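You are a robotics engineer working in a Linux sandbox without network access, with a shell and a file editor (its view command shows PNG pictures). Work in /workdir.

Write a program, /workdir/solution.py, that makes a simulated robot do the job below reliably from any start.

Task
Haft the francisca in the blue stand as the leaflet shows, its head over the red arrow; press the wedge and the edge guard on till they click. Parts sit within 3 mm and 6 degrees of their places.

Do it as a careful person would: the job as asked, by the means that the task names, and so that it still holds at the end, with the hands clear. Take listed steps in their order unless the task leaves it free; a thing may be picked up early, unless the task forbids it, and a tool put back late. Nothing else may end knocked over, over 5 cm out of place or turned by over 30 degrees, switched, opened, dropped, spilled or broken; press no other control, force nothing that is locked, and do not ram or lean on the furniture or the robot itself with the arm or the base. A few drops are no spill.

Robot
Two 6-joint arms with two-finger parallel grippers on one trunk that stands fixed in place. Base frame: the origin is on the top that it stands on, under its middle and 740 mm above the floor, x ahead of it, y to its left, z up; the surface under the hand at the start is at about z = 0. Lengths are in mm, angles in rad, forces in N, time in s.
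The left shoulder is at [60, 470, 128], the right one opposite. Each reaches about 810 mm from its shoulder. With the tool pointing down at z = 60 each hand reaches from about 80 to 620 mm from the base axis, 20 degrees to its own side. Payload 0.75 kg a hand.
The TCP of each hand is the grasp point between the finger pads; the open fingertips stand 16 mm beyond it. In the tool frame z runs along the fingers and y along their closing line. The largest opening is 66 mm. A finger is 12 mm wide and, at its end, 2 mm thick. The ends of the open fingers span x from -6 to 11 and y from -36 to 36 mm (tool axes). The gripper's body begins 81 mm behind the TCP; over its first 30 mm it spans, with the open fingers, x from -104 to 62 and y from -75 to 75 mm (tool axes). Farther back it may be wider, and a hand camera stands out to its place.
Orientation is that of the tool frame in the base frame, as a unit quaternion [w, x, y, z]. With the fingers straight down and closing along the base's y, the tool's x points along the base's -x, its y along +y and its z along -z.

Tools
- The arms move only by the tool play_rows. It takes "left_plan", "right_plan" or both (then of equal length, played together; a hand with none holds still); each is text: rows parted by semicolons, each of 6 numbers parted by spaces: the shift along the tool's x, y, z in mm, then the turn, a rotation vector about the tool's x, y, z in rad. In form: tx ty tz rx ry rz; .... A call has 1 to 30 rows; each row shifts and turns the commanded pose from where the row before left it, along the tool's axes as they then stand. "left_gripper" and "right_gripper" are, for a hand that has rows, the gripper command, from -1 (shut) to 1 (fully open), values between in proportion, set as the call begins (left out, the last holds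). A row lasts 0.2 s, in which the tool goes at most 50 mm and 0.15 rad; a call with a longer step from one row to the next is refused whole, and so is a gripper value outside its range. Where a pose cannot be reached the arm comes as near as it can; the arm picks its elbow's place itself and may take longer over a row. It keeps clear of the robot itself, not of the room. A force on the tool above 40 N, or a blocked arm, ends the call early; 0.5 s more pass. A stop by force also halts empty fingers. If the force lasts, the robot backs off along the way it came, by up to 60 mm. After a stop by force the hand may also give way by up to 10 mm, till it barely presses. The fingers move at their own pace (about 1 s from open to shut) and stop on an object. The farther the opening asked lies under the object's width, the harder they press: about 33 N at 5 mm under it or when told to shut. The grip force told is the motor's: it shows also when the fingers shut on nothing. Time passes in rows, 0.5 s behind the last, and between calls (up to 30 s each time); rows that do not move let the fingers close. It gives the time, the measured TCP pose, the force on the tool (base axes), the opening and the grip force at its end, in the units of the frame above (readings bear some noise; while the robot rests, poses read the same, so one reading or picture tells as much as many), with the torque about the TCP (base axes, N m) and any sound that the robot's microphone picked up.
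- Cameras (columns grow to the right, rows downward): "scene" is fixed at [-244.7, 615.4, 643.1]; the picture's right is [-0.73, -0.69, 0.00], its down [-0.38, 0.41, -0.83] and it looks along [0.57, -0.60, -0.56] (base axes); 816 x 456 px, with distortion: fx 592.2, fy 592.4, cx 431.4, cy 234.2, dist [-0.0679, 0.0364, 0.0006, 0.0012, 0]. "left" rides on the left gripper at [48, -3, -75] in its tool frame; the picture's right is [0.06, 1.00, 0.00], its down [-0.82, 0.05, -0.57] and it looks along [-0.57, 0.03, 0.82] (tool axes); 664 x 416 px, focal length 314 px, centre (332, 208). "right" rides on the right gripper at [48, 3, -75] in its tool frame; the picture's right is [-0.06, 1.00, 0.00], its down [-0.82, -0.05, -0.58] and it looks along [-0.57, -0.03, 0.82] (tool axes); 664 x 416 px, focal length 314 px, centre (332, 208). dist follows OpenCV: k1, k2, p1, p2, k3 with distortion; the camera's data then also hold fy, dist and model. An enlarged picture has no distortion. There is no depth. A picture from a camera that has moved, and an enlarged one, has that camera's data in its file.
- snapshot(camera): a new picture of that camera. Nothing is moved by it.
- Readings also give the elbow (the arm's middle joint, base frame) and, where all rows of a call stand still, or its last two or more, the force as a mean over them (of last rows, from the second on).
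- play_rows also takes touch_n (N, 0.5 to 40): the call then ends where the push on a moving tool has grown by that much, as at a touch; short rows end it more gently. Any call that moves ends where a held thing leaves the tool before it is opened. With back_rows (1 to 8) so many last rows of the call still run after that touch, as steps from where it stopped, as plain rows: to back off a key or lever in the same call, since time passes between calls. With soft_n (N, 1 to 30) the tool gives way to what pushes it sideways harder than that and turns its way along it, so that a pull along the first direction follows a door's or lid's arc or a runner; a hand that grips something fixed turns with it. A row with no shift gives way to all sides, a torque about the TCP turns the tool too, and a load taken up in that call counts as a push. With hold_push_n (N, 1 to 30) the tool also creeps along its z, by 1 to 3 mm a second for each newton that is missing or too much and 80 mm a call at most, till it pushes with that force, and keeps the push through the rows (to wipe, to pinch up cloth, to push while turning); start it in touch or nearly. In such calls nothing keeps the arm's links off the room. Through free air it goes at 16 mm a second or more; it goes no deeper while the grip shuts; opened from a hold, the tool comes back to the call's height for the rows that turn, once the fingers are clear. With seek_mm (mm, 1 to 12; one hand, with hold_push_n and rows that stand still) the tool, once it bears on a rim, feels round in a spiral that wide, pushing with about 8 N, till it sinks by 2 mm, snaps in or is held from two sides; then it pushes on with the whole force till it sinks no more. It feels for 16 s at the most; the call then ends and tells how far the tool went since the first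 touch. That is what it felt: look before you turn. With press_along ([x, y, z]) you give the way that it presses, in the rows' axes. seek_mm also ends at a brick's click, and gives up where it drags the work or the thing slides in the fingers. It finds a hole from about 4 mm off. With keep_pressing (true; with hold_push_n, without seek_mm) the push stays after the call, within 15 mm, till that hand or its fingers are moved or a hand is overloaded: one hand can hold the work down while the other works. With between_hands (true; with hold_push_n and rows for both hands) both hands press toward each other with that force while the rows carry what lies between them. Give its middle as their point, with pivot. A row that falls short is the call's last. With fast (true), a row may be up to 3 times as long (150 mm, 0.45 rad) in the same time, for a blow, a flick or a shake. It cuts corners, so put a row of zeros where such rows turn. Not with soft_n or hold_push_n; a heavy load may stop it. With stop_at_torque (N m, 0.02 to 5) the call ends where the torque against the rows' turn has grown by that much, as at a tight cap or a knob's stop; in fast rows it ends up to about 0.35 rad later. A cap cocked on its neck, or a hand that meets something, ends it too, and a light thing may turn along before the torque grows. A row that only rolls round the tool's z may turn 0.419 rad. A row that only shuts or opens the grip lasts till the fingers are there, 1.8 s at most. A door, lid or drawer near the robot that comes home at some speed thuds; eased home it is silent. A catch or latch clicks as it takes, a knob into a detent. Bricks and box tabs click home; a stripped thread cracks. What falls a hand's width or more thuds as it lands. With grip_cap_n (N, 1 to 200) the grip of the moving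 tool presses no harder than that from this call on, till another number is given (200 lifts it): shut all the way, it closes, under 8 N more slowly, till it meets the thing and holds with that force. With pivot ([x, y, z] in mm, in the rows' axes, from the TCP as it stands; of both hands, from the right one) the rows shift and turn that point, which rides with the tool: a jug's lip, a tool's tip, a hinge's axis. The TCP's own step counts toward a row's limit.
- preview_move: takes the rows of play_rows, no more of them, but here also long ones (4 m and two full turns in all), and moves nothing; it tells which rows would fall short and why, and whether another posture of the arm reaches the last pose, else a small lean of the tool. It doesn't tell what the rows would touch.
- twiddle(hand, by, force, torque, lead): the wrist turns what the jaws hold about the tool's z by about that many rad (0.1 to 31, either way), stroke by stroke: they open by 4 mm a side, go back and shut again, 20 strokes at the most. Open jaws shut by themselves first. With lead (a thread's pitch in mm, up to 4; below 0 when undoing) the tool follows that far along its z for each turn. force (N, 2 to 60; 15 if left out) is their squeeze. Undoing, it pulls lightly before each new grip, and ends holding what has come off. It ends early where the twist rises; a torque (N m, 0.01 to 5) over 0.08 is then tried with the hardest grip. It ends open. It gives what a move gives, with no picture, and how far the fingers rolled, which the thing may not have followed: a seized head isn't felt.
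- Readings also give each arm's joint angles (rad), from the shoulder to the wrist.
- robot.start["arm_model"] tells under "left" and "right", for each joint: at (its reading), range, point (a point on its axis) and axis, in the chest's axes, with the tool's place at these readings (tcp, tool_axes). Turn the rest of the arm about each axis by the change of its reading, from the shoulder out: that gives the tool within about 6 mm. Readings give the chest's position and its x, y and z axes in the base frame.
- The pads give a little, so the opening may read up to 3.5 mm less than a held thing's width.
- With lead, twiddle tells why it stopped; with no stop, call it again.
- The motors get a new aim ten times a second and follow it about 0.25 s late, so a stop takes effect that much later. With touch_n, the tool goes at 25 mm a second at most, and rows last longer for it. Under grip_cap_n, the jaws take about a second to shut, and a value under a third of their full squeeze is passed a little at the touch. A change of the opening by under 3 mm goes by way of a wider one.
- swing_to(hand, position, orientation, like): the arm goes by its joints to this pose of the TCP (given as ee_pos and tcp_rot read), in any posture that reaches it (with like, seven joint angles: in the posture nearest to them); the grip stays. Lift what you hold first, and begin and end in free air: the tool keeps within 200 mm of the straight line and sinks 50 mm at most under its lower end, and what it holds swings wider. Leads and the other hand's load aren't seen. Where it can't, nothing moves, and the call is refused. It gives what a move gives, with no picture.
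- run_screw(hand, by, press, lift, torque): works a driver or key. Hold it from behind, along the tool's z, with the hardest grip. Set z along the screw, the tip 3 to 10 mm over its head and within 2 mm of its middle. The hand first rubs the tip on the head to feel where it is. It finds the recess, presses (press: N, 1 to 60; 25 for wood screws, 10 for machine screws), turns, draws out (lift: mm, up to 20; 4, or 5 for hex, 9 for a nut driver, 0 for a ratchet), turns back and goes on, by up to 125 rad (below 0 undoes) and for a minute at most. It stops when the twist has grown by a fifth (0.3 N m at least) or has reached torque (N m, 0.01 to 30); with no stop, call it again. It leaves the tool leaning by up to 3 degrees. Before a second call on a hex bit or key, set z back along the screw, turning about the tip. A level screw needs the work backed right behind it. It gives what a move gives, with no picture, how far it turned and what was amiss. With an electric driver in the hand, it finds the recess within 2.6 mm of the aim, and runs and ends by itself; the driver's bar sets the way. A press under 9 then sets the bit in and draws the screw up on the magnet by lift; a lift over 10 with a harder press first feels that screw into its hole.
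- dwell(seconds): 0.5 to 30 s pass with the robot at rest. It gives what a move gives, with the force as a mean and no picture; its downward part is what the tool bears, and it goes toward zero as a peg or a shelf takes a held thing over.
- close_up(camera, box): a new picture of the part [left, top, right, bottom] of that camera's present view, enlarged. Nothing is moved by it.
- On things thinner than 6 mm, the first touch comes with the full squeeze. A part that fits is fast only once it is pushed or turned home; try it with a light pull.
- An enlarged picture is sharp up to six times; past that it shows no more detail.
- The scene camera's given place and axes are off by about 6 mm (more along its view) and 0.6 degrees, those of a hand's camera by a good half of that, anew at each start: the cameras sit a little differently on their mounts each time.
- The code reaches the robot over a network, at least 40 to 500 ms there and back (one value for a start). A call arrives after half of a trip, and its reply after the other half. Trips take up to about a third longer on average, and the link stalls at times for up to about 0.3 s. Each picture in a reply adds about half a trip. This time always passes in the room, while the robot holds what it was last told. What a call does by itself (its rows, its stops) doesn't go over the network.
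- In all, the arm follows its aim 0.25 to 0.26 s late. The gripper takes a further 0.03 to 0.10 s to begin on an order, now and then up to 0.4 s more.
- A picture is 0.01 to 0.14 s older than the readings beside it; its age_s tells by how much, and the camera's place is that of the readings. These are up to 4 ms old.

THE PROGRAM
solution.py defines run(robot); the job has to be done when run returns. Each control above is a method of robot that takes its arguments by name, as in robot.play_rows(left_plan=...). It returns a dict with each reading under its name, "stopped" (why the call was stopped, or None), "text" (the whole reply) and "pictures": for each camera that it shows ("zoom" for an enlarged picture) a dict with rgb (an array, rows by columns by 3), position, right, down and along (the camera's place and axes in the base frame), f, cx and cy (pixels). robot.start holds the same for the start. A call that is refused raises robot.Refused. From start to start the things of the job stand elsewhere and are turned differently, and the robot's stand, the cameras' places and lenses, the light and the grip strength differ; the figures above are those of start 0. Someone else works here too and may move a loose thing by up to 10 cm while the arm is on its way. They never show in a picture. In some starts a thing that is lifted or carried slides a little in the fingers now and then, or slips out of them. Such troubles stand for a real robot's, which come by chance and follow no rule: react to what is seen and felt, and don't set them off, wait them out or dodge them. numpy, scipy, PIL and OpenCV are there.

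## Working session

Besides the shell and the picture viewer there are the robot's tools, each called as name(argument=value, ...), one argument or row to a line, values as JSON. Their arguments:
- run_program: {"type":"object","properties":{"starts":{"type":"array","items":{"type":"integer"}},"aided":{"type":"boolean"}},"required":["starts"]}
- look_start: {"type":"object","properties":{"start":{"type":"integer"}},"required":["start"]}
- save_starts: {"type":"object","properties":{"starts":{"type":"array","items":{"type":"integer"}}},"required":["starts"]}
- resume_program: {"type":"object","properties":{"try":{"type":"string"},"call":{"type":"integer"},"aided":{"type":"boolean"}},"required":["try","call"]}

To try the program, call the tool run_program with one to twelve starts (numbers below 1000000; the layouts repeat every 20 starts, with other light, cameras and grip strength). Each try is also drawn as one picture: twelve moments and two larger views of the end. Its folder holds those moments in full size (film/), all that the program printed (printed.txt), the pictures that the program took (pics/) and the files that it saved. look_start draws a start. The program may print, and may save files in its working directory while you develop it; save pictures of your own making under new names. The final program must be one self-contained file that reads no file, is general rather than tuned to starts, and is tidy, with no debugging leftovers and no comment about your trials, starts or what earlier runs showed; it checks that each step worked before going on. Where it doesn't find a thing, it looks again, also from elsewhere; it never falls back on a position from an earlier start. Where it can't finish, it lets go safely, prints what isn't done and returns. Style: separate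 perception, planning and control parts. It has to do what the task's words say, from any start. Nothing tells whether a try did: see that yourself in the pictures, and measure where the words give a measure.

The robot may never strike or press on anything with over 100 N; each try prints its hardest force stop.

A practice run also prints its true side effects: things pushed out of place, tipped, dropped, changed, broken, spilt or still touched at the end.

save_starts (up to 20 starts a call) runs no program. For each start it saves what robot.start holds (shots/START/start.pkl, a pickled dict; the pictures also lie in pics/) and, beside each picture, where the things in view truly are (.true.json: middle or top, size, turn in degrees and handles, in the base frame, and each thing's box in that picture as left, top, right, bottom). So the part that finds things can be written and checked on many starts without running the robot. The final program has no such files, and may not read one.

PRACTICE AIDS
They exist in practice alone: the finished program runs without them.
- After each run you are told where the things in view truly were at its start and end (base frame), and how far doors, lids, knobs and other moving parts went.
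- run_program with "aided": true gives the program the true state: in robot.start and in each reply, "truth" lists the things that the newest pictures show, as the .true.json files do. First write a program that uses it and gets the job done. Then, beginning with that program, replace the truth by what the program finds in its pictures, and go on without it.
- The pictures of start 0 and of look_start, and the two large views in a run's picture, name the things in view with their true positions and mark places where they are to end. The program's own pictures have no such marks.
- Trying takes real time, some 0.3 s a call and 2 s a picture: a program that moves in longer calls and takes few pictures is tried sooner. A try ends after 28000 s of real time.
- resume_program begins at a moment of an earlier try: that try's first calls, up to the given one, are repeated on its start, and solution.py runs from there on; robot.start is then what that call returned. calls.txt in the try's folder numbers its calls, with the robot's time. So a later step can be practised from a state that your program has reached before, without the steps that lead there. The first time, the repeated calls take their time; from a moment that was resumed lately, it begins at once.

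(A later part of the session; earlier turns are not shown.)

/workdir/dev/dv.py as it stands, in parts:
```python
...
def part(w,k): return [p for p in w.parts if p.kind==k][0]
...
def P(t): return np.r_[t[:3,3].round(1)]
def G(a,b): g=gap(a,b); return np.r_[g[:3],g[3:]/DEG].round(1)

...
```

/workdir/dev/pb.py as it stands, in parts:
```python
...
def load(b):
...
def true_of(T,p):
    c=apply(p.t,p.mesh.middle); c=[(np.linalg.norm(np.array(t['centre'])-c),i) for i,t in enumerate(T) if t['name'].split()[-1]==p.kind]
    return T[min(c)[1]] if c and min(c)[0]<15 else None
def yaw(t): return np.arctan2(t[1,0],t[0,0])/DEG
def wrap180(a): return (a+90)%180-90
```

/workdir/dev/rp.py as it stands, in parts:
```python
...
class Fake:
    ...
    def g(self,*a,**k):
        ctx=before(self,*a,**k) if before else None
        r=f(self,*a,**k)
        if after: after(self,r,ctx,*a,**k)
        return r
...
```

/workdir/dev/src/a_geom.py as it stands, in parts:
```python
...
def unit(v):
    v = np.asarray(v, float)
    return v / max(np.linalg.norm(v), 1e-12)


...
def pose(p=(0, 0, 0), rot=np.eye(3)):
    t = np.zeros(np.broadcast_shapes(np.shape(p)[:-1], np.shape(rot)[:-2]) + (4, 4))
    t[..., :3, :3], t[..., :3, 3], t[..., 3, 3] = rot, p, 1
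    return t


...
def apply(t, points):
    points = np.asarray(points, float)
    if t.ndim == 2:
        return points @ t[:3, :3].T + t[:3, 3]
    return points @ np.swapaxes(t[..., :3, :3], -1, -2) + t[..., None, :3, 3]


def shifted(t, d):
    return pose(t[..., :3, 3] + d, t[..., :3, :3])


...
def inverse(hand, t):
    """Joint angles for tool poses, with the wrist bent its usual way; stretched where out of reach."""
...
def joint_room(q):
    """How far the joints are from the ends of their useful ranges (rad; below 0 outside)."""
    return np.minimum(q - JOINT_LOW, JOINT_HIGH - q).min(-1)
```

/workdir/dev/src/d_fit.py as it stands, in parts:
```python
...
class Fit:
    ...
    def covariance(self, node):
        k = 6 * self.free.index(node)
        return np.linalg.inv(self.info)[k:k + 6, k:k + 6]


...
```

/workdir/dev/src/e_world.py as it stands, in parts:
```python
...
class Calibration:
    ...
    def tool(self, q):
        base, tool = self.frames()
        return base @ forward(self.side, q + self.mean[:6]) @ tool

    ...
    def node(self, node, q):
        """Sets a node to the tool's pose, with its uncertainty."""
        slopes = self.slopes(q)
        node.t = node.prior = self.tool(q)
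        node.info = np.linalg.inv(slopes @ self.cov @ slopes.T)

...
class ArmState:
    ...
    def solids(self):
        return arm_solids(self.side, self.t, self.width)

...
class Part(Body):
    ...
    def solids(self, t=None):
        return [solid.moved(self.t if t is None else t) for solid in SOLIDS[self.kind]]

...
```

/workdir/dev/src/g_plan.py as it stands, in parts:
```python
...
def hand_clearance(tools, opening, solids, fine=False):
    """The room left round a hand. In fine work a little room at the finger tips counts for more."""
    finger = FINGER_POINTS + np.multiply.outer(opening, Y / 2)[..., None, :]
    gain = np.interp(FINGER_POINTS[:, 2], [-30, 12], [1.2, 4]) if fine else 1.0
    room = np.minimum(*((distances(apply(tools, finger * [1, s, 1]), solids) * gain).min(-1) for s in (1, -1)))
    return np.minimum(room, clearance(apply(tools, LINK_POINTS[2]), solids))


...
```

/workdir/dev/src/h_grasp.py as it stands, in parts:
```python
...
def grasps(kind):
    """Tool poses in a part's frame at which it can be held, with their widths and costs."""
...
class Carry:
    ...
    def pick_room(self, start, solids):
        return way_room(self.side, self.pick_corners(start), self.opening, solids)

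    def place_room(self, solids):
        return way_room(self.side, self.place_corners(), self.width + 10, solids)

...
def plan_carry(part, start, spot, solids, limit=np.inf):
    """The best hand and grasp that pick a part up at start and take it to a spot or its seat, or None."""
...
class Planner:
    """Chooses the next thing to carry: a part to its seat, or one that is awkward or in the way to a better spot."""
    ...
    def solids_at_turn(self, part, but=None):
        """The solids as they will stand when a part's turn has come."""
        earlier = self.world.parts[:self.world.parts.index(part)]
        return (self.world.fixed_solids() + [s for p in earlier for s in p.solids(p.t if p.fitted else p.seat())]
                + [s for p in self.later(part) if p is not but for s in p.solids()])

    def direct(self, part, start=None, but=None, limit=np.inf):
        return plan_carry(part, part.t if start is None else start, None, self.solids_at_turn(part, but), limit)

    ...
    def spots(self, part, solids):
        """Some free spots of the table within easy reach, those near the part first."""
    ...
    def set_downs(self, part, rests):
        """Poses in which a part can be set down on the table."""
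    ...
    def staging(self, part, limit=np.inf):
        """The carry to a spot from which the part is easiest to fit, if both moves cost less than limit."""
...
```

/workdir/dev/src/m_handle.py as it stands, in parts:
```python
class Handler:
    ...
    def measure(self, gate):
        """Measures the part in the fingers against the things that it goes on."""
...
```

```bash
cd /workdir/dev; cat lib.py | head -40; cat > t50.py <<'E'
from dv import *
import lib
hp=lambda t:(round(np.arctan2(t[1,2],t[0,2])/DEG),round(-np.arcsin(t[2,2])/DEG))
for k in (2,4,6):
    w=pickle.load(open('../runs/032_start46/state%02d.pkl'%k,'rb'))[2]; pl=Planner(w); g=part(w,'grip')
    print(k,P(g.t),g.t[:3,:3].round(2),w.leaflet.t[:3,3],G(pose(),w.leaflet.t))
    for dz in (0,1,2,3):
        t0=time.time(); c=pl.direct(g,shifted(g.t,dz*Z)); print(' dz',dz,c and (c.side,c.cost,hp(g.t@c.symmetry@c.grasp),hp(c.tool(0)),c.pick_room(shifted(g.t,dz*Z)@c.symmetry,pl.solids_at_turn(g))[0],c.place_room(pl.solids_at_turn(g))[0]),round(time.time()-t0,1))
    t0=time.time(); c=pl.staging(g); print(' stage',c and (c.side,c.cost,P(c.spot)),round(time.time()-t0,1))
E
python3 t50.py; sed -n '/CARRY collar/,/CARRY head/p' ../runs/032_start44/dev.txt | cut -c1-170
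```

```text
"""dev loader: executes the source parts in one namespace"""
import glob,os,json,pickle,sys
_d=os.path.dirname(os.path.abspath(__file__))
for _f in sorted(glob.glob(os.environ.get('SRC',_d+'/src')+'/*.py')):
    exec(compile(open(_f).read(),_f,'exec'),globals())
np.set_printoptions(suppress=True,precision=2,linewidth=200)
def loadpic(f):
    c=json.load(open(f.replace('.png','.json'))); c={k:np.array(v) if isinstance(v,list) else v for k,v in c.items()}
    c['rgb']=cv2.imread(f)[:,:,::-1].copy(); return c
def campose(c):
    u,_,vt=np.linalg.svd(np.c_[c['right'],c['down'],c['along']]); return pose(c['position'],u@vt)
def overlay(view,bodies,others=(),up=1,gamma=0.7,count=900):
    im=(255*(view.rgb/255.)**gamma).astype(np.uint8)
    im=cv2.resize(im,None,fx=up,fy=up,interpolation=cv2.INTER_CUBIC)
    tri=view.triangles(dict.fromkeys([*bodies,*others,*view.blockers]))
    for b in bodies:
        if not view.may_show(b): continue
        p=edge_points(view,b,tri,count)[0]
        for u,v in (view.pixels(p)+.5)*up-.5: im[int(round(v)),int(round(u))]=(0,255,0) 
    return im
def sheet(ims,cols=2,name='a',scale=1):
    if scale!=1: ims=[cv2.resize(i,None,fx=scale,fy=scale,interpolation=cv2.INTER_AREA) for i in ims]
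    h=max(i.shape[0] for i in ims); w=max(i.shape[1] for i in ims)
    W=np.zeros((h*((len(ims)+cols-1)//cols),w*cols,3),np.uint8)
    for k,i in enumerate(ims): W[h*(k//cols):h*(k//cols)+i.shape[0],w*(k%cols):w*(k%cols)+i.shape[1]]=i
    cv2.imwrite(f'/workdir/pics/{name}.png',W[:,:,::-1])
def truth(s):
    return json.load(open(f'/workdir/shots/{s%20}/pics/000_scene.true.json'))['things']
2 [428.1  10.6  14. ] [[-0.14  0.02  0.99]
 [ 0.98 -0.16  0.14]
 [ 0.16  0.99  0.  ]] [548.37 302.6    0.01] [548.4 302.6   0.   -0.    0.  -95.8]
 dz 0 None 2.5
 dz 1 None 0.2
 dz 2 None 0.3
 dz 3 None 0.3
 stage None 6.8
4 [428.1  10.6  14. ] [[-0.14  0.02  0.99]
 [ 0.98 -0.16  0.14]
 [ 0.16  0.99  0.  ]] [548.37 302.6    0.01] [548.4 302.6   0.   -0.    0.  -95.8]
 dz 0 None 0.2
 dz 1 None 0.2
 dz 2 None 0.3
 dz 3 None 0.2
 stage None 8.2
6 [428.1  10.6  14. ] [[-0.14  0.02  0.99]
 [ 0.98 -0.16  0.14]
 [ 0.16  0.99  0.  ]] [548.37 302.6    0.01] [548.4 302.6   0.   -0.    0.  -95.8]
 dz 0 None 0.3
 dz 1 None 0.2
 dz 2 None 0.2
 dz 3 None 0.3
 stage None 9.5
CARRY collar right cost 0.6 spot None w 33 open 55 back 50 grasp [ 0.5 -1.7  9.7] call 205 t None
  travel left [231. 402. 334.] err 4.7 call 206
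  travel right [356. -96.  86.] err 2.2 call 208
   fit 29 collar [0.77] E[ 0.3  1.7 -0.5] y1 t1/0 L 1.04 arm 1.7/0.2
  travel right [ 389. -105.   56.] err 2.9 call 210
   fit 30 collar [0.82] E[-2.3  3.5 -0.8] y1 t0/0 L 1.09 arm 1.5/0.3
   fit 31 collar [0.78] E[-1.9  3.2 -0.4] y1 t0/0 L 1.04 arm 0.1/0.0
  take [-0.4  0.  -0.9  0.2  0.2 -0.1] width 31.0
   hold 32 0.93 [ 0.9 -0.9 -1.1  0.1  0.   0. ] 31.0 E[-3.4  3.8  0.1] y2 t1/1
  travel right [260.  32. 322.] err 2.7 call 221
  travel left [258. 235. 322.] err 0.4 call 222
  locate left True [ 0.1  0.1 -0.6  0.  -0.2 -0.1]
   hold  0.89 [ 1.5 -4.2  0.6 -0.4  0.4 -1.1] 29.6 E[-1.9  1.6  0. ] y9 t1/0
   fit 33 collar [0.5  0.72] E[-1.8  1.9  0.2] y9 t1/0 haft [0.59 0.67] E[-1.8  2.   0.6] y0 t0/0 L 0.90 arm 0.2/0.0 0.3/0.0
  measure gate 76.5 short 92.1 off 5.3 turn 1.3 lean 0
   hold  0.9 [ 0.   0.  -0.  -0.1  0.1  0.1] 29.6 E[-1.1  2.   0.3] y9 t1/2
   fit 34 collar [0.51 0.71] E[-0.9  2.1  0.4] y9 t1/2 haft [0.58 0.7 ] E[-1.6  2.1  0.6] y0 t0/0 L 0.89 arm 0.2/0.0 0.2/0.1
  measure gate 76.5 short 87.3 off 1.1 turn 0.8 lean 0
  aligned 8 short 83.6 off 0.6 turn 0.2
  advance 64.5 True short 70.9 off 0.9 turn 0.9 [ -2.  -12.4  -3.5]
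  advance 7 False short 46.0 off 0.3 turn 0.6 [ -1.  -12.3  -1.2]
   hold  0.87 [ 0.2 -0.5  0.1 -0.9 -0.4 -0. ] 29.4 E[-0.6 -0.3 -0.7] y8 t1/1
   fit 35 collar [0.58 0.63] E[-1.6  1.7 -0. ] y8 t1/1 haft [0.31 0.35] E[ -1.1   2.1 -36.1] y3 t0/1 L 0.87 arm 0.9/0.1 2.3/0.1
  measure gate 76.5 short 84.6 off 0.3 turn 1.4 lean 0
   hold  0.86 [-0.   0.1 -0.   0.4  0.2 -0.1] 29.4 E[-0.   2.3 -0.3] y8 t0/1
   fit 36 collar [0.53 0.64] E[-1.4  1.3 -0.3] y8 t0/1 haft [0.29 0.44] E[ -2.    1.4 -29.1] y3 t0/1 L 0.88 arm 1.0/0.1 1.6/0.1
  measure gate 76.5 short 85.3 off 0.3 turn 0.8 lean 0
   hold  0.86 [ 0.  -0.  -0.  -0.1 -0.2 -0.1] 29.4 E[-1.4 -0.5 -1.7] y8 t0/2
   fit 37 collar [0.49 0.61] E[-1.3  1.3 -0.9] y8 t1/2 haft [0.31 0.46] E[ -1.9   1.4 -25.9] y3 t1/1 L 0.84 arm 0.4/0.1 1.9/0.1
  measure gate 76.5 short 83.5 off 0.3 turn 0.2 lean 0
   hold  0.91 [ 0.  -0.   0.1 -0.2  0.2  0. ] 29.4 E[-1.1  1.1 -0.5] y8 t0/1
   fit 38 collar [0.52 0.73] E[-1.7  0.8 -0.9] y8 t0/1 haft [0.23 0.14] E[-3.5  3.1 14.3] y2 t1/0 L 0.91 arm 0.5/0.1 0.8/0.1
  measure gate 76.5 short 93.3 off 2.8 turn 0.6 lean 0
  aligned 14 short 81.1 off 0.8 turn 0.2
  advance 64.5 True short 65.2 off 1.4 turn 0.1 [ 2.7 17.   5.4]
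  advance 7 False short 61.1 off 3.7 turn 3.1 [-1.  -8.   8.5]
   hold  0.88 [ 0.  -0.1 -0.  -0.8 -0.3 -0.1] 29.8 E[-1.4  2.5 -1. ] y9 t1/2
   fit 39 collar [0.5  0.68] E[-1.3  1.6 -1.1] y9 t1/2 haft [0.21 0.16] E[-3.3  2.3  9.8] y0 t0/0 L 0.88 arm 0.1/0.1 0.9/0.2
  measure gate 76.5 short 92.6 off 2.1 turn 1.4 lean 0
   hold  0.91 [ 0.1 -0.2 -0.  -0.2  0.3  0. ] 29.8 E[-1.4  1.3  0.5] y9 t1/1
   fit 40 collar [0.51 0.71] E[-1.4  1.  -0.8] y9 t1/1 haft [0.44 0.53] E[-1.6  2.1  2. ] y0 t0/0 L 0.90 arm 0.6/0.2 1.3/0.1
  measure gate 76.5 short 98.8 off 3.0 turn 0.6 lean 0
   hold  0.87 [ 0.  -0.2  0.1 -0.  -0.5 -0.3] 29.8 E[-0.6  1.5  1.5] y8 t0/1
   fit 41 collar [0.48 0.72] E[-0.8  1.3 -0.4] y8 t0/1 haft [0.65 0.68] E[-1.6  2.1 -0.5] y0 t0/0 L 0.89 arm 0.9/0.3 1.9/0.2
  measure gate 76.5 short 94.6 off 0.4 turn 0.3 lean 0
  aligned 9 short 94.6 off 0.4 turn 0.3
  advance 64.5 True short 71.5 off 0.6 turn 0.8 [ -0.7 -10.5  -2.5]
  advance 7 True short 9.2 off 1.0 turn 0.3 [ -1.2 -15.1  -4.8]
  press 5 short -1.1 off 3.1 turn 1.9 [-0.5  3.  14.8] []
   fit 42 collar [0.75 0.67] E[-1.7  2.3 -0.6] y2 t1/0 haft [0.66 0.59] E[-1.8  2.3 -0.3] y1 t0/0 L 1.01 arm 0.3/0.0 0.4/0.2
  inspect True short -0.8 off 0.3 turn 2.9 twists [-1.   0.4  0.9 -3.4 -2.8]
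STATE 7 call 285
CARRY head right cost 0.4 spot None w 12 open 34 back 50 grasp [54.   0.  27.6] call 285 t None
```

```bash
cd /workdir/dev; cat > t51.py <<'E'
from dv import *
import lib
hp=lambda t:(round(np.arctan2(t[1,2],t[0,2])/DEG),round(-np.arcsin(t[2,2])/DEG))
w=pickle.load(open('../runs/032_start46/state%02d.pkl'%2,'rb'))[2]; pl=Planner(w); g=part(w,'grip')
tools,widths,costs=grasps('grip'); print(len(tools))
for roll in (0,-9,-4,5):
  t=g.t@pose(rot=rot_z(roll*DEG)); solids=w.solids([g])
  for side in HANDS:
    T=t@tools; q=inverse(side,T); room=hand_clearance(T,widths+10,solids,True); ok=(room>=6)&(T[:,2,2]<-.1); 
    print(roll,side,ok.sum(),(ok&(joint_room(q)>0)).sum(),sorted(set(hp(x) for x in T[ok&(joint_room(q)>0)])))
print(len(list(pl.set_downs(g,pl.STAGES['grip']))),[s[:2] for s in pl.spots(g,[s for s in w.solids([g]) if s is not TABLE])])
for spot in pl.set_downs(g,pl.STAGES['grip']):
    c=plan_carry(g,g.t,spot,w.solids([g])); o=pl.direct(g,spot)
    print(P(spot),c and (c.side,round(c.cost,1)),o and (o.side,round(o.cost,1)))
E
python3 t51.py
```

```text
3732
0 left 0 0 []
0 right 0 0 []
-9 left 1 1 [(8, 45)]
-9 right 1 1 [(8, 45)]
-4 left 0 0 []
-4 right 0 0 []
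5 left 0 0 []
5 right 0 0 []
32 [array([ 500., -440.]), array([ 500., -360.]), array([  60., -140.]), array([ 500., -280.]), array([360., 440.]), array([120., 200.]), array([ 40., 200.]), array([100., -60.])]
[ 500. -440.   45.] None ('right', np.float64(0.2))
[ 500. -440.   45.] None ('right', np.float64(0.0))
[ 500. -440.   45.] None ('right', np.float64(1.0))
[ 500. -440.   45.] None ('right', np.float64(1.5))
[ 500. -360.   45.] None ('right', np.float64(0.4))
[ 500. -360.   45.] None ('right', np.float64(0.2))
[ 500. -360.   45.] None ('right', np.float64(0.8))
[ 500. -360.   45.] None ('right', np.float64(0.7))
[  60. -140.   45.] None ('right', np.float64(0.0))
[  60. -140.   45.] None ('right', np.float64(0.2))
[  60. -140.   45.] None ('right', np.float64(0.3))
[  60. -140.   45.] None ('left', np.float64(0.3))
[ 500. -280.   45.] None ('right', np.float64(0.2))
[ 500. -280.   45.] None ('right', np.float64(0.0))
[ 500. -280.   45.] None ('right', np.float64(0.5))
[ 500. -280.   45.] None ('right', np.float64(0.7))
[360. 440.  45.] None ('left', np.float64(0.4))
[360. 440.  45.] None ('left', np.float64(0.6))
[360. 440.  45.] None ('left', np.float64(0.6))
[360. 440.  45.] None ('left', np.float64(0.8))
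[120. 200.  45.] None ('left', np.float64(0.7))
[120. 200.  45.] None ('right', np.float64(0.6))
[120. 200.  45.] None ('left', np.float64(0.6))
[120. 200.  45.] None ('left', np.float64(0.7))
[ 40. 200.  45.] None ('left', np.float64(0.6))
[ 40. 200.  45.] None ('left', np.float64(0.6))
[ 40. 200.  45.] None ('right', np.float64(0.4))
[ 40. 200.  45.] None ('right', np.float64(0.2))
[100. -60.  45.] None ('right', np.float64(0.9))
[100. -60.  45.] None ('left', np.float64(0.7))
[100. -60.  45.] None ('right', np.float64(0.3))
[100. -60.  45.] None ('left', np.float64(0.7))
```

```bash
cd /workdir/dev; cat dump.py pb.py t42.py ov.py sub.py; python3 - <<'E'
from dv import *
for k in (8,11,13):
    w=pickle.load(open('../runs/032_start46/state%02d.pkl'%k,'rb'))[2]; g=part(w,'grip'); print(P(g.t),np.arcsin(g.t[2,:3])/DEG)
E
```

```text
"""RUN=029_start5 python3 dump.py : saves every measuring problem of a run"""
from rp import *
r=Fake(); out=[]
def pack(tag,w,views,bodies,nodes):
    vs=[(cv2.imencode('.png',v.rgb)[1],{k:x for k,x in v.__dict__.items() if k not in('rgb','smooth','paints')}) for v in views]
    out.append((tag,bodies[0].kind,r.n,pickle.dumps((r.n,r.last.get('truth',[]),w,vs,bodies,nodes))))
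def m(e,v,b,n):
    if n: pack(sys._getframe(2).f_code.co_name,e.world,v,b,n)
wrap(Eyes,'measure',m)
if hasattr(Handler,'check_hold'): wrap(Handler,'check_hold',lambda h,v,*a:pack('hold',h.world,v if isinstance(v,list) else [v],[h.part],[h.part.node]))
try: go(r)
except Exception as e: print('ERR',repr(e))
pickle.dump(out,open(RUN+'/problems.pkl','wb')); print(len(out))
"""saved fit problems"""
from dv import *
def load(b):
    n,T,w,vs,bodies,nodes=pickle.loads(b); views=[]
    for png,d in vs:
        v=View.__new__(View); v.__dict__.update(d); v.rgb=cv2.imdecode(png,1); v.smooth=cv2.GaussianBlur(v.rgb.astype(np.float32),(0,0),0.8); views.append(v)
    for p in w.parts: p.mesh=MESHES[p.kind]
    for b,m in zip(w.fixtures,FIXTURES.values()): b.mesh=m
    for a in w.arms.values():
        for b,m in zip(a.tips,FINGER_TIPS): b.mesh=m
    e=Eyes(None,w)
    return n,T,w,e,views,bodies,nodes
def true_of(T,p):
    c=apply(p.t,p.mesh.middle); c=[(np.linalg.norm(np.array(t['centre'])-c),i) for i,t in enumerate(T) if t['name'].split()[-1]==p.kind]
    return T[min(c)[1]] if c and min(c)[0]<15 else None
def yaw(t): return np.arctan2(t[1,0],t[0,0])/DEG
def wrap180(a): return (a+90)%180-90
from pb import *
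rng=np.random.default_rng(1)
def proc(w,e,views,bodies,favour):
    part=bodies[0]; arm=[a for a in w.arms.values() if a.held is part][0]
    e.measure(views,bodies[1:],[])
    others=w.known_parts()+w.fixtures; t0=time.time()
    s0=likeness(Fit(views,[part],[part.node],(5,2.5,1.2),others),views,part,others); pr=part.node.prior
    s=best_guess(views,part,slips(part,arm.t),others,favour=favour)
    sw=not np.allclose(pr,part.node.prior,atol=1e-6)
    f=e.measure(views,bodies,[b.node for b in bodies])
    return s0,s,sw,[(round(f.support(part,v),2),round(paint_fill([v],part,others),2)) for v in views],time.time()-t0
run=sys.argv[1]; A=pickle.load(open(f'/workdir/runs/{run}/problems.pkl','rb')); grasp=None; last=None
for d in A:
    if d[0]=='sight': grasp=None; continue
    if d[0]=='hold' and grasp is None: grasp=load(d[3])[5][0].node.prior; seen=0
    if d[0]!='measure': continue
    seen+=1
    if seen>1+(d[1]=="guard"): continue
    res=[]
    for k in range(3):
        n,T,w,e,views,bodies,nodes=load(d[3]); p=bodies[0]; g=grasp
        if k: g=turned(shifted(grasp,rng.uniform(-8,8,3)*[1,0,1]),Y*rng.uniform(-15,15)*DEG,PAD)
        p.node.t=p.node.prior=g; t=true_of(T,p)
        s0,s,sw,ss,dt=proc(w,e,views,bodies,0.06); res.append(p.node.t); t=true_of(T,p)
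        if k==0: print(d[1],d[2],'s0 %.2f s %.2f'%(s0,s),sw,ss,'vs grasp',G(grasp,p.node.t),'E',(apply(p.t,p.mesh.middle)-t['centre']).round(1) if t else None,'%.1fs'%dt)
        else: print('      s0 %.2f s %.2f'%(s0,s),sw,'%.1f %.1f'%(distance(res[0],res[-1])[0],distance(res[0],res[-1])[1]/DEG))
import sys,glob,cv2,numpy as np
run=glob.glob('/workdir/runs/%s*'%sys.argv[1])[0]
ims=[cv2.imread(glob.glob(run+'/o%03d_*.jpg'%int(k))[0]) for k in sys.argv[2:]]
for k,i in zip(sys.argv[2:],ims): cv2.putText(i,k,(5,20),0,0.7,(0,255,255),2)
W=1400; rows=[]; cur=[]
for i in ims:
    if i.shape[1]>W: i=cv2.resize(i,None,fx=W/i.shape[1],fy=W/i.shape[1],interpolation=cv2.INTER_AREA)
    if sum(c.shape[1] for c in cur)+i.shape[1]>W: rows.append(cur); cur=[]
    cur.append(i)
rows.append(cur)
out=[]
for r in rows:
    h=max(i.shape[0] for i in r); x=np.hstack([np.pad(i,((0,h-i.shape[0]),(0,0),(0,0))) for i in r]); out.append(np.pad(x,((0,0),(0,W-x.shape[1]),(0,0))))
cv2.imwrite('/workdir/pics/a.png',np.vstack(out))
def sub(f,*pairs):
    f=f if '/' in f else '/workdir/dev/src/'+f
    s=open(f).read()
    for a,b in pairs:
        assert s.count(a)==1,(f,a,s.count(a))
        s=s.replace(a,b)
    open(f,'w').write(s)
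[427.7  12.1  14.6] [-11.87 -78.13  -0.09]
[427.6  12.3  14.7] [-11.75 -78.25  -0.1 ]
[429.1  10.9  13.7] [ -9.88 -80.11  -0.39]
```

```bash
cd /workdir/dev; python3 ov.py 032_start44 32 33 35 36; ls ../runs/032_start44 | head -80 | tr '\n' ' '
```

```text
calls.txt dev.txt film film.png log.pkl o001_haft.jpg o002_haft.jpg o003_hold.jpg o004_haft.jpg o005_haft.jpg o006_ring.jpg o007_ring.jpg o008_ring.jpg o009_hold.jpg o010_ring.jpg o011_ring.jpg o012_ring.jpg o013_grip.jpg o014_grip.jpg o015_grip.jpg o016_hold.jpg o017_grip.jpg o018_grip.jpg o019_grip.jpg o020_grip.jpg o021_ring.jpg o022_ring.jpg o023_ring.jpg o024_hold.jpg o025_ring.jpg o026_ring.jpg o027_ring.jpg o028_ring.jpg o029_collar.jpg o030_collar.jpg o031_collar.jpg o032_hold.jpg o033_collar.jpg o034_collar.jpg o035_collar.jpg o036_collar.jpg o037_collar.jpg o038_collar.jpg o039_collar.jpg o040_collar.jpg o041_collar.jpg o042_collar.jpg o043_head.jpg o044_head.jpg o045_hold.jpg o046_head.jpg o047_head.jpg o048_head.jpg o049_wedge.jpg o050_wedge.jpg o051_hold.jpg o052_wedge.jpg o053_wedge.jpg o054_guard.jpg o055_guard.jpg o056_hold.jpg o057_guard.jpg o058_guard.jpg o059_guard.jpg o060_guard.jpg o061_guard.jpg pics printed.txt solution.py src state01.pkl state02.pkl state03.pkl state04.pkl state05.pkl state06.pkl state07.pkl state08.pkl state09.pkl 
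```

View /workdir/pics/a.png

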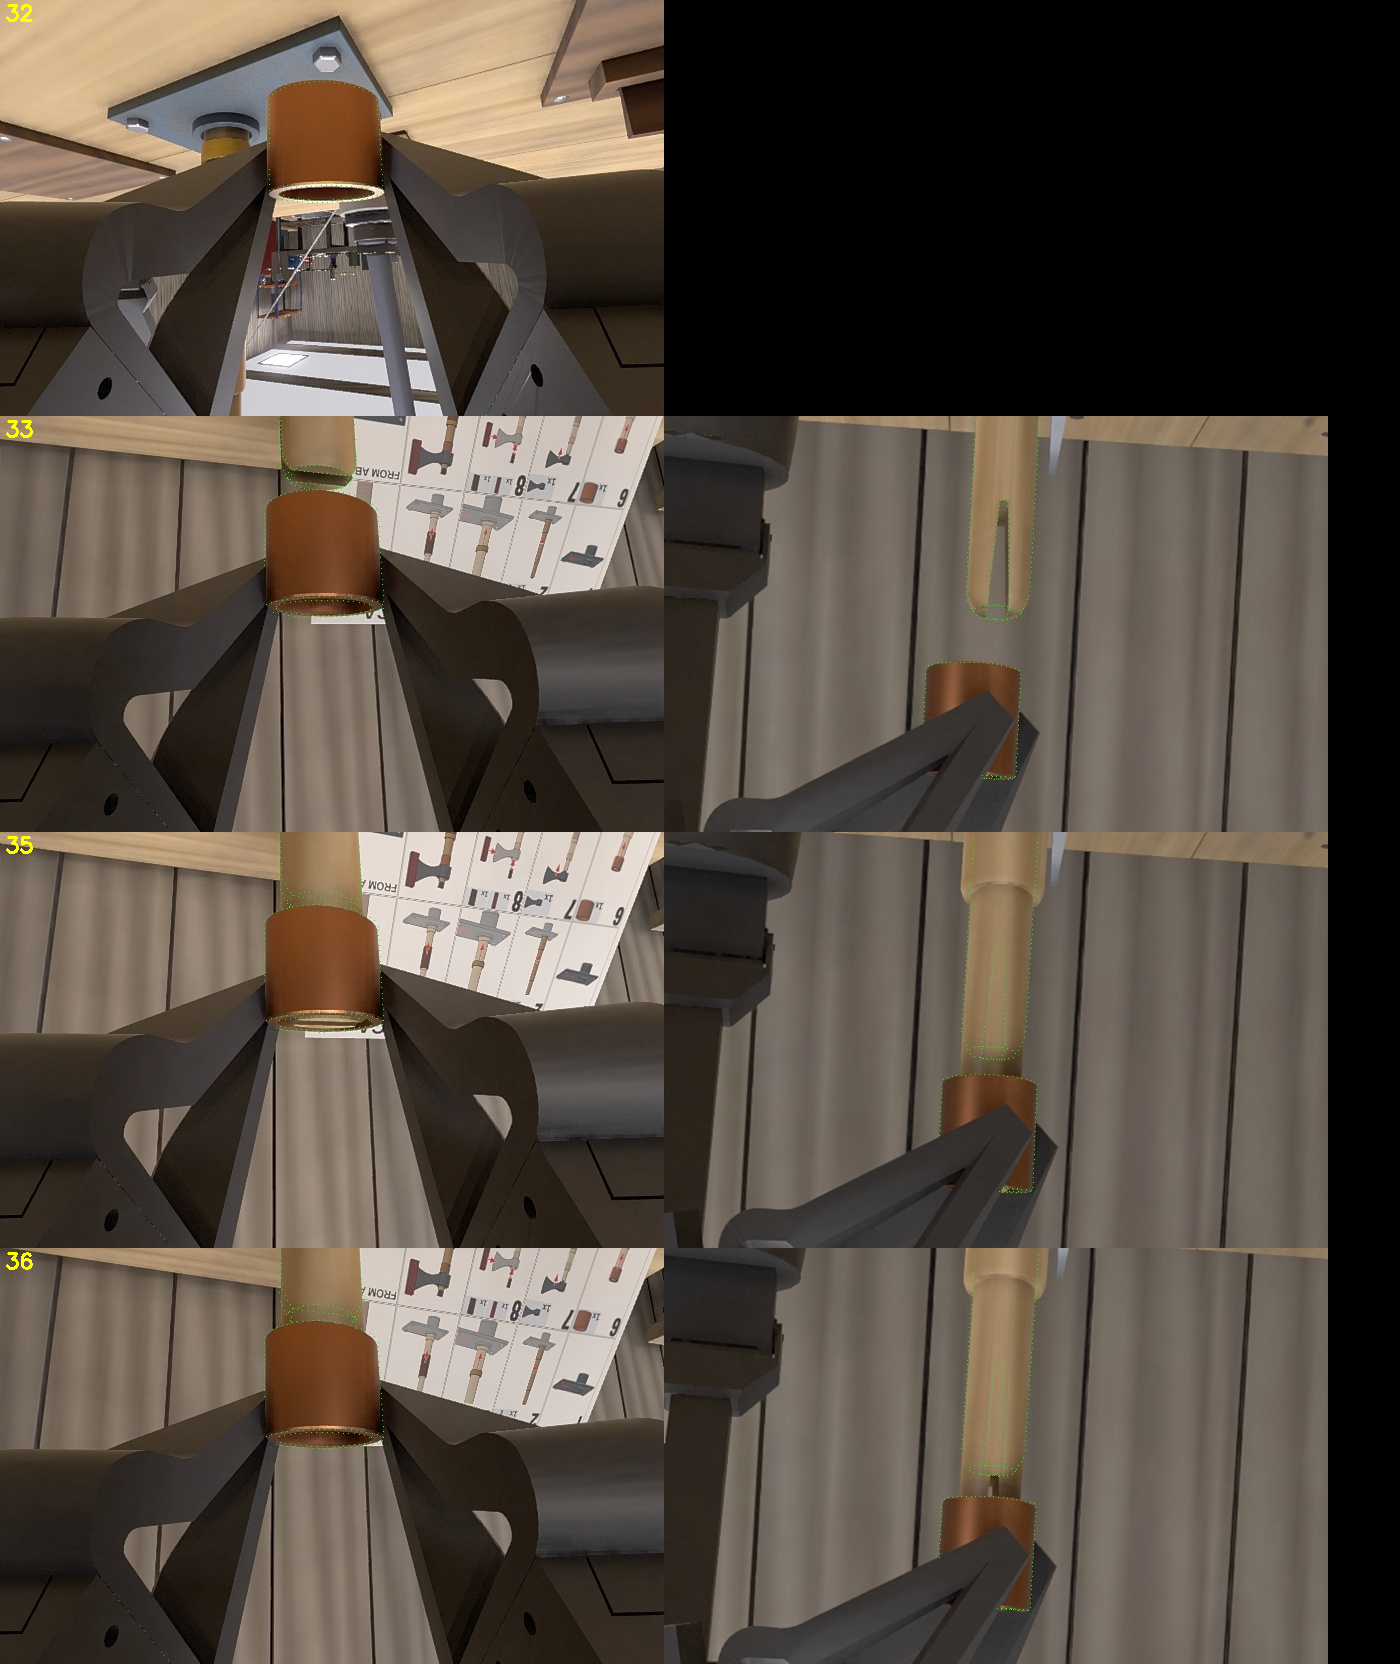

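```bash
cd /workdir/dev; cat rp.py; (RUN=032_start46 timeout 500 python3 dump.py | tail -3 &) ; RUN=032_start44 timeout 560 python3 dump.py | tail -3; ls ../runs/*/problems.pkl
```

```text
"""replays a logged run with the code that it ran: python3 -c 'import rp' with RUN=028"""
import os,glob,sys
RUN=glob.glob('/workdir/runs/%s*'%os.environ['RUN'])[0]; os.environ.setdefault('SRC',RUN+'/src')
from dv import *
import lib
class Done(BaseException): pass
class Fake:
    class Refused(Exception): pass
    def __init__(s,until=10**9):
        s.L=readlog(RUN+'/log.pkl'); s.start=withrgb(s.L[0][2]); s.i=0; s.n=0; s.until=until
    def __getattr__(s,n):
        def f(**k):
            s.i+=1; s.n+=1
            if s.i>=len(s.L) or s.n>s.until: raise Done
            m,kk,d=s.L[s.i]; assert m==n,(s.i,m,n); s.last=withrgb(d); return s.last
        return f
def wrap(cls,name,before=None,after=None):
    f=getattr(cls,name)
    def g(self,*a,**k):
        ctx=before(self,*a,**k) if before else None
        r=f(self,*a,**k)
        if after: after(self,r,ctx,*a,**k)
        return r
    setattr(cls,name,g)
def go(r):
    try: lib.run(r)
    except Done: pass
The francisca is hafted.
86
../runs/029_start37/problems.pkl
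../runs/029_start5/problems.pkl
../runs/030_start43/problems.pkl
../runs/030_start45/problems.pkl
../runs/032_start44/problems.pkl
```

```bash
cd /workdir/dev; cat > t52.py <<'E'
from pb import *
for run in sys.argv[1:]:
  A=pickle.load(open(f'/workdir/runs/{run}/problems.pkl','rb')); seen=0
  for d in A:
    if d[0]=='sight': seen=0
    if d[0]!='measure' or d[1] not in TUBES: continue
    seen+=1
    if seen>2: continue
    res=[]
    for sd,off in ((0.8,0),(10,0),(10,7),(10,-7)):
        n,T,w,e,views,bodies,nodes=load(d[3]); p=bodies[0]; arm=[a for a in w.arms.values() if a.held is p][0]
        t=true_of(T,p)
        if t is None: break
        p.node.t=p.node.t@pose(rot=rot_z(off*DEG)); p.node.prior=p.node.prior@pose(rot=rot_z(off*DEG))
        if sd>1:
            cov=np.linalg.inv(p.node.info); cov[5,5]+=(sd*DEG)**2; p.node.info=np.linalg.inv(cov)
        e.measure(views,bodies,[b.node for b in bodies])
        f=e.measure(views,bodies,[b.node for b in bodies])
        res.append('%5.1f(%.1f)'%(wrap180(yaw(p.t)-t['yaw']),np.sqrt(f.covariance(p.node)[5,5])/DEG))
    eye=[round(np.arcsin(abs(unit(apply(inv(p.t),v.t[:3,3]))[2]))/DEG) for v in views]
    print(run,d[1],d[2],'w %.1f'%arm.width,'elev',eye,*res,flush=True)
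E
(python3 t52.py 029_start37 029_start5 030_start43 > a.txt &); python3 t52.py 030_start45 032_start44 032_start46 > b.txt; sleep 15; cat a.txt b.txt
```

```text
029_start37 ring 105 w 37.2 elev [8, 13]   0.4(0.8)  -8.1(2.0)  -6.9(2.2)  -8.8(2.0)
029_start37 ring 108 w 37.2 elev [8, 13]   0.0(0.8)  -7.5(2.5)  -6.9(2.5)  -9.8(2.0)
029_start37 grip 148 w 27.5 elev [7, 7]   1.5(0.7)  -1.4(1.5)  -1.3(1.4)  -1.6(1.5)
029_start37 grip 151 w 27.5 elev [7, 6]   1.2(0.7)  -2.8(1.5)  -1.9(1.5)  -2.9(1.5)
029_start37 ring 189 w 28.8 elev [12, 6]  -0.8(0.7)   1.9(2.2)   1.4(2.2)   0.9(2.1)
029_start37 ring 195 w 28.8 elev [12, 28]  -0.1(0.7)   2.1(1.7)   3.0(1.6)   1.8(1.7)
029_start37 collar 231 w 23.9 elev [17, 16]   0.5(0.7)   0.4(1.2)   0.7(1.2)   0.4(1.2)
029_start37 collar 234 w 23.9 elev [17, 16]   0.2(0.7)  -0.2(1.3)  -0.0(1.3)  -0.1(1.3)
029_start5 ring 94 w 36.8 elev [13, 14]  -0.3(0.7)  -1.0(1.8)  -0.8(1.8)  -0.7(1.7)
029_start5 ring 97 w 36.8 elev [13, 14]  -0.5(0.7)  -1.9(1.5)  -1.0(1.8)  -2.2(1.5)
029_start5 grip 138 w 28.7 elev [7, 6]  -1.2(0.7)  -4.1(1.1)  -3.9(1.1)  -4.2(1.1)
029_start5 grip 141 w 28.7 elev [7, 7]  -1.1(0.7)  -3.5(1.0)  -3.5(1.0)  -3.6(1.0)
029_start5 ring 199 w 28.7 elev [22, 26]  -2.4(0.6)  -1.6(1.0)  -1.9(1.0)  -2.3(1.0)
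029_start5 ring 205 w 28.7 elev [21, 40]  -2.5(0.6)  -3.5(1.0)  -3.4(1.0)  -4.1(1.0)
029_start5 collar 268 w 23.1 elev [19, 16]   0.1(0.7)   0.9(1.2)   1.0(1.2)   1.0(1.2)
029_start5 collar 271 w 23.1 elev [19, 17]   0.6(0.7)   2.0(1.0)   2.2(1.0)   2.0(1.0)
030_start43 ring 93 w 36.3 elev [12, 0]   6.2(0.8)  -8.2(1.7)  -6.6(1.8)  -8.1(2.1)
030_start43 ring 99 w 36.3 elev [12, 14]   6.2(0.8)   0.7(2.4)   1.3(2.5)  -0.4(2.6)
030_start43 grip 136 w 34.9 elev [8, 7]   1.2(0.8)   0.8(3.0)   1.4(3.0)   0.2(3.1)
030_start43 grip 143 w 34.7 elev [8, 6]   1.4(0.8)   0.8(2.2)   1.8(2.6)   0.7(2.1)
030_start43 ring 181 w 28.7 elev [10, 0]   0.4(0.7)   0.1(1.7)   0.0(1.7)  -0.1(1.7)
030_start43 ring 187 w 28.7 elev [10, 15]   0.9(0.7)   1.2(1.8)   1.4(1.7)   0.9(1.8)
030_start43 collar 236 w 23.4 elev [18, 19]   3.3(0.7)   3.6(1.5)   4.0(1.6)   3.6(1.5)
030_start43 collar 239 w 23.4 elev [18, 19]   2.7(0.7)   1.9(1.6)   2.0(1.5)   1.6(1.6)
030_start45 ring 102 w 37.3 elev [11, 0]  -0.8(0.8) -12.7(2.3)   9.1(2.8) -15.1(2.4)
030_start45 ring 105 w 37.3 elev [10, 0]   0.0(0.8) -20.4(2.0)  19.7(2.0) -20.2(1.9)
030_start45 grip 145 w 28.5 elev [4, 12]  -0.0(0.8)   0.9(2.3)   1.4(2.2)   0.6(2.2)
030_start45 grip 148 w 28.5 elev [3, 12]  -0.4(0.8)  -0.4(2.2)   0.3(2.2)  -1.1(2.6)
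030_start45 ring 196 w 28.6 elev [18, 0]  -0.9(0.7)   0.2(1.5)   0.4(1.5)  -0.1(1.5)
030_start45 ring 203 w 28.6 elev [19, 15]  -2.0(0.7)  -3.0(1.6)  -2.6(1.6)  -3.5(1.6)
030_start45 collar 233 w 23.8 elev [18, 6]  -0.4(0.7)   0.8(1.5)   1.0(1.6)   0.6(1.5)
030_start45 collar 236 w 23.8 elev [18, 6]  -0.6(0.7)  -0.3(1.7)  -0.4(1.7)  -0.5(1.7)
032_start44 ring 98 w 36.8 elev [8, 1]  -0.4(0.8)  -2.1(3.5)   7.2(2.8)  -8.3(4.0)
032_start44 ring 105 w 36.8 elev [8, 15]  -0.1(0.8)   2.9(3.0)   3.2(2.4)   1.3(2.9)
032_start44 grip 141 w 27.8 elev [10, 14]  -4.7(0.8)  -0.0(2.1)  -0.9(2.0)  -0.5(2.2)
032_start44 grip 144 w 27.8 elev [10, 18]  -4.1(0.8)   0.4(2.5)   0.9(2.5)  -0.2(2.6)
032_start44 ring 185 w 28.6 elev [32, 1]   2.6(0.6)   1.3(0.9)   1.2(0.9)   0.6(0.9)
032_start44 ring 188 w 28.6 elev [33, 1]   2.3(0.6)   1.4(0.9)   1.3(0.9)   0.9(1.0)
032_start44 collar 226 w 29.6 elev [21, 5]   9.2(0.7)   1.7(1.3)   2.0(1.3)   2.0(1.2)
032_start44 collar 229 w 29.6 elev [21, 7]   9.0(0.7)   1.6(1.2)   1.7(1.2)   1.3(1.2)Traceback (most recent call last):
  File "/workdir/dev/t52.py", line 3, in <module>
    A=pickle.load(open(f'/workdir/runs/{run}/problems.pkl','rb')); seen=0
                  ~~~~^^^^^^^^^^^^^^^^^^^^^^^^^^^^^^^^^^^^^^^^^^
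FileNotFoundError: [Errno 2] No such file or directory: '/workdir/runs/032_start46/problems.pkl'
```

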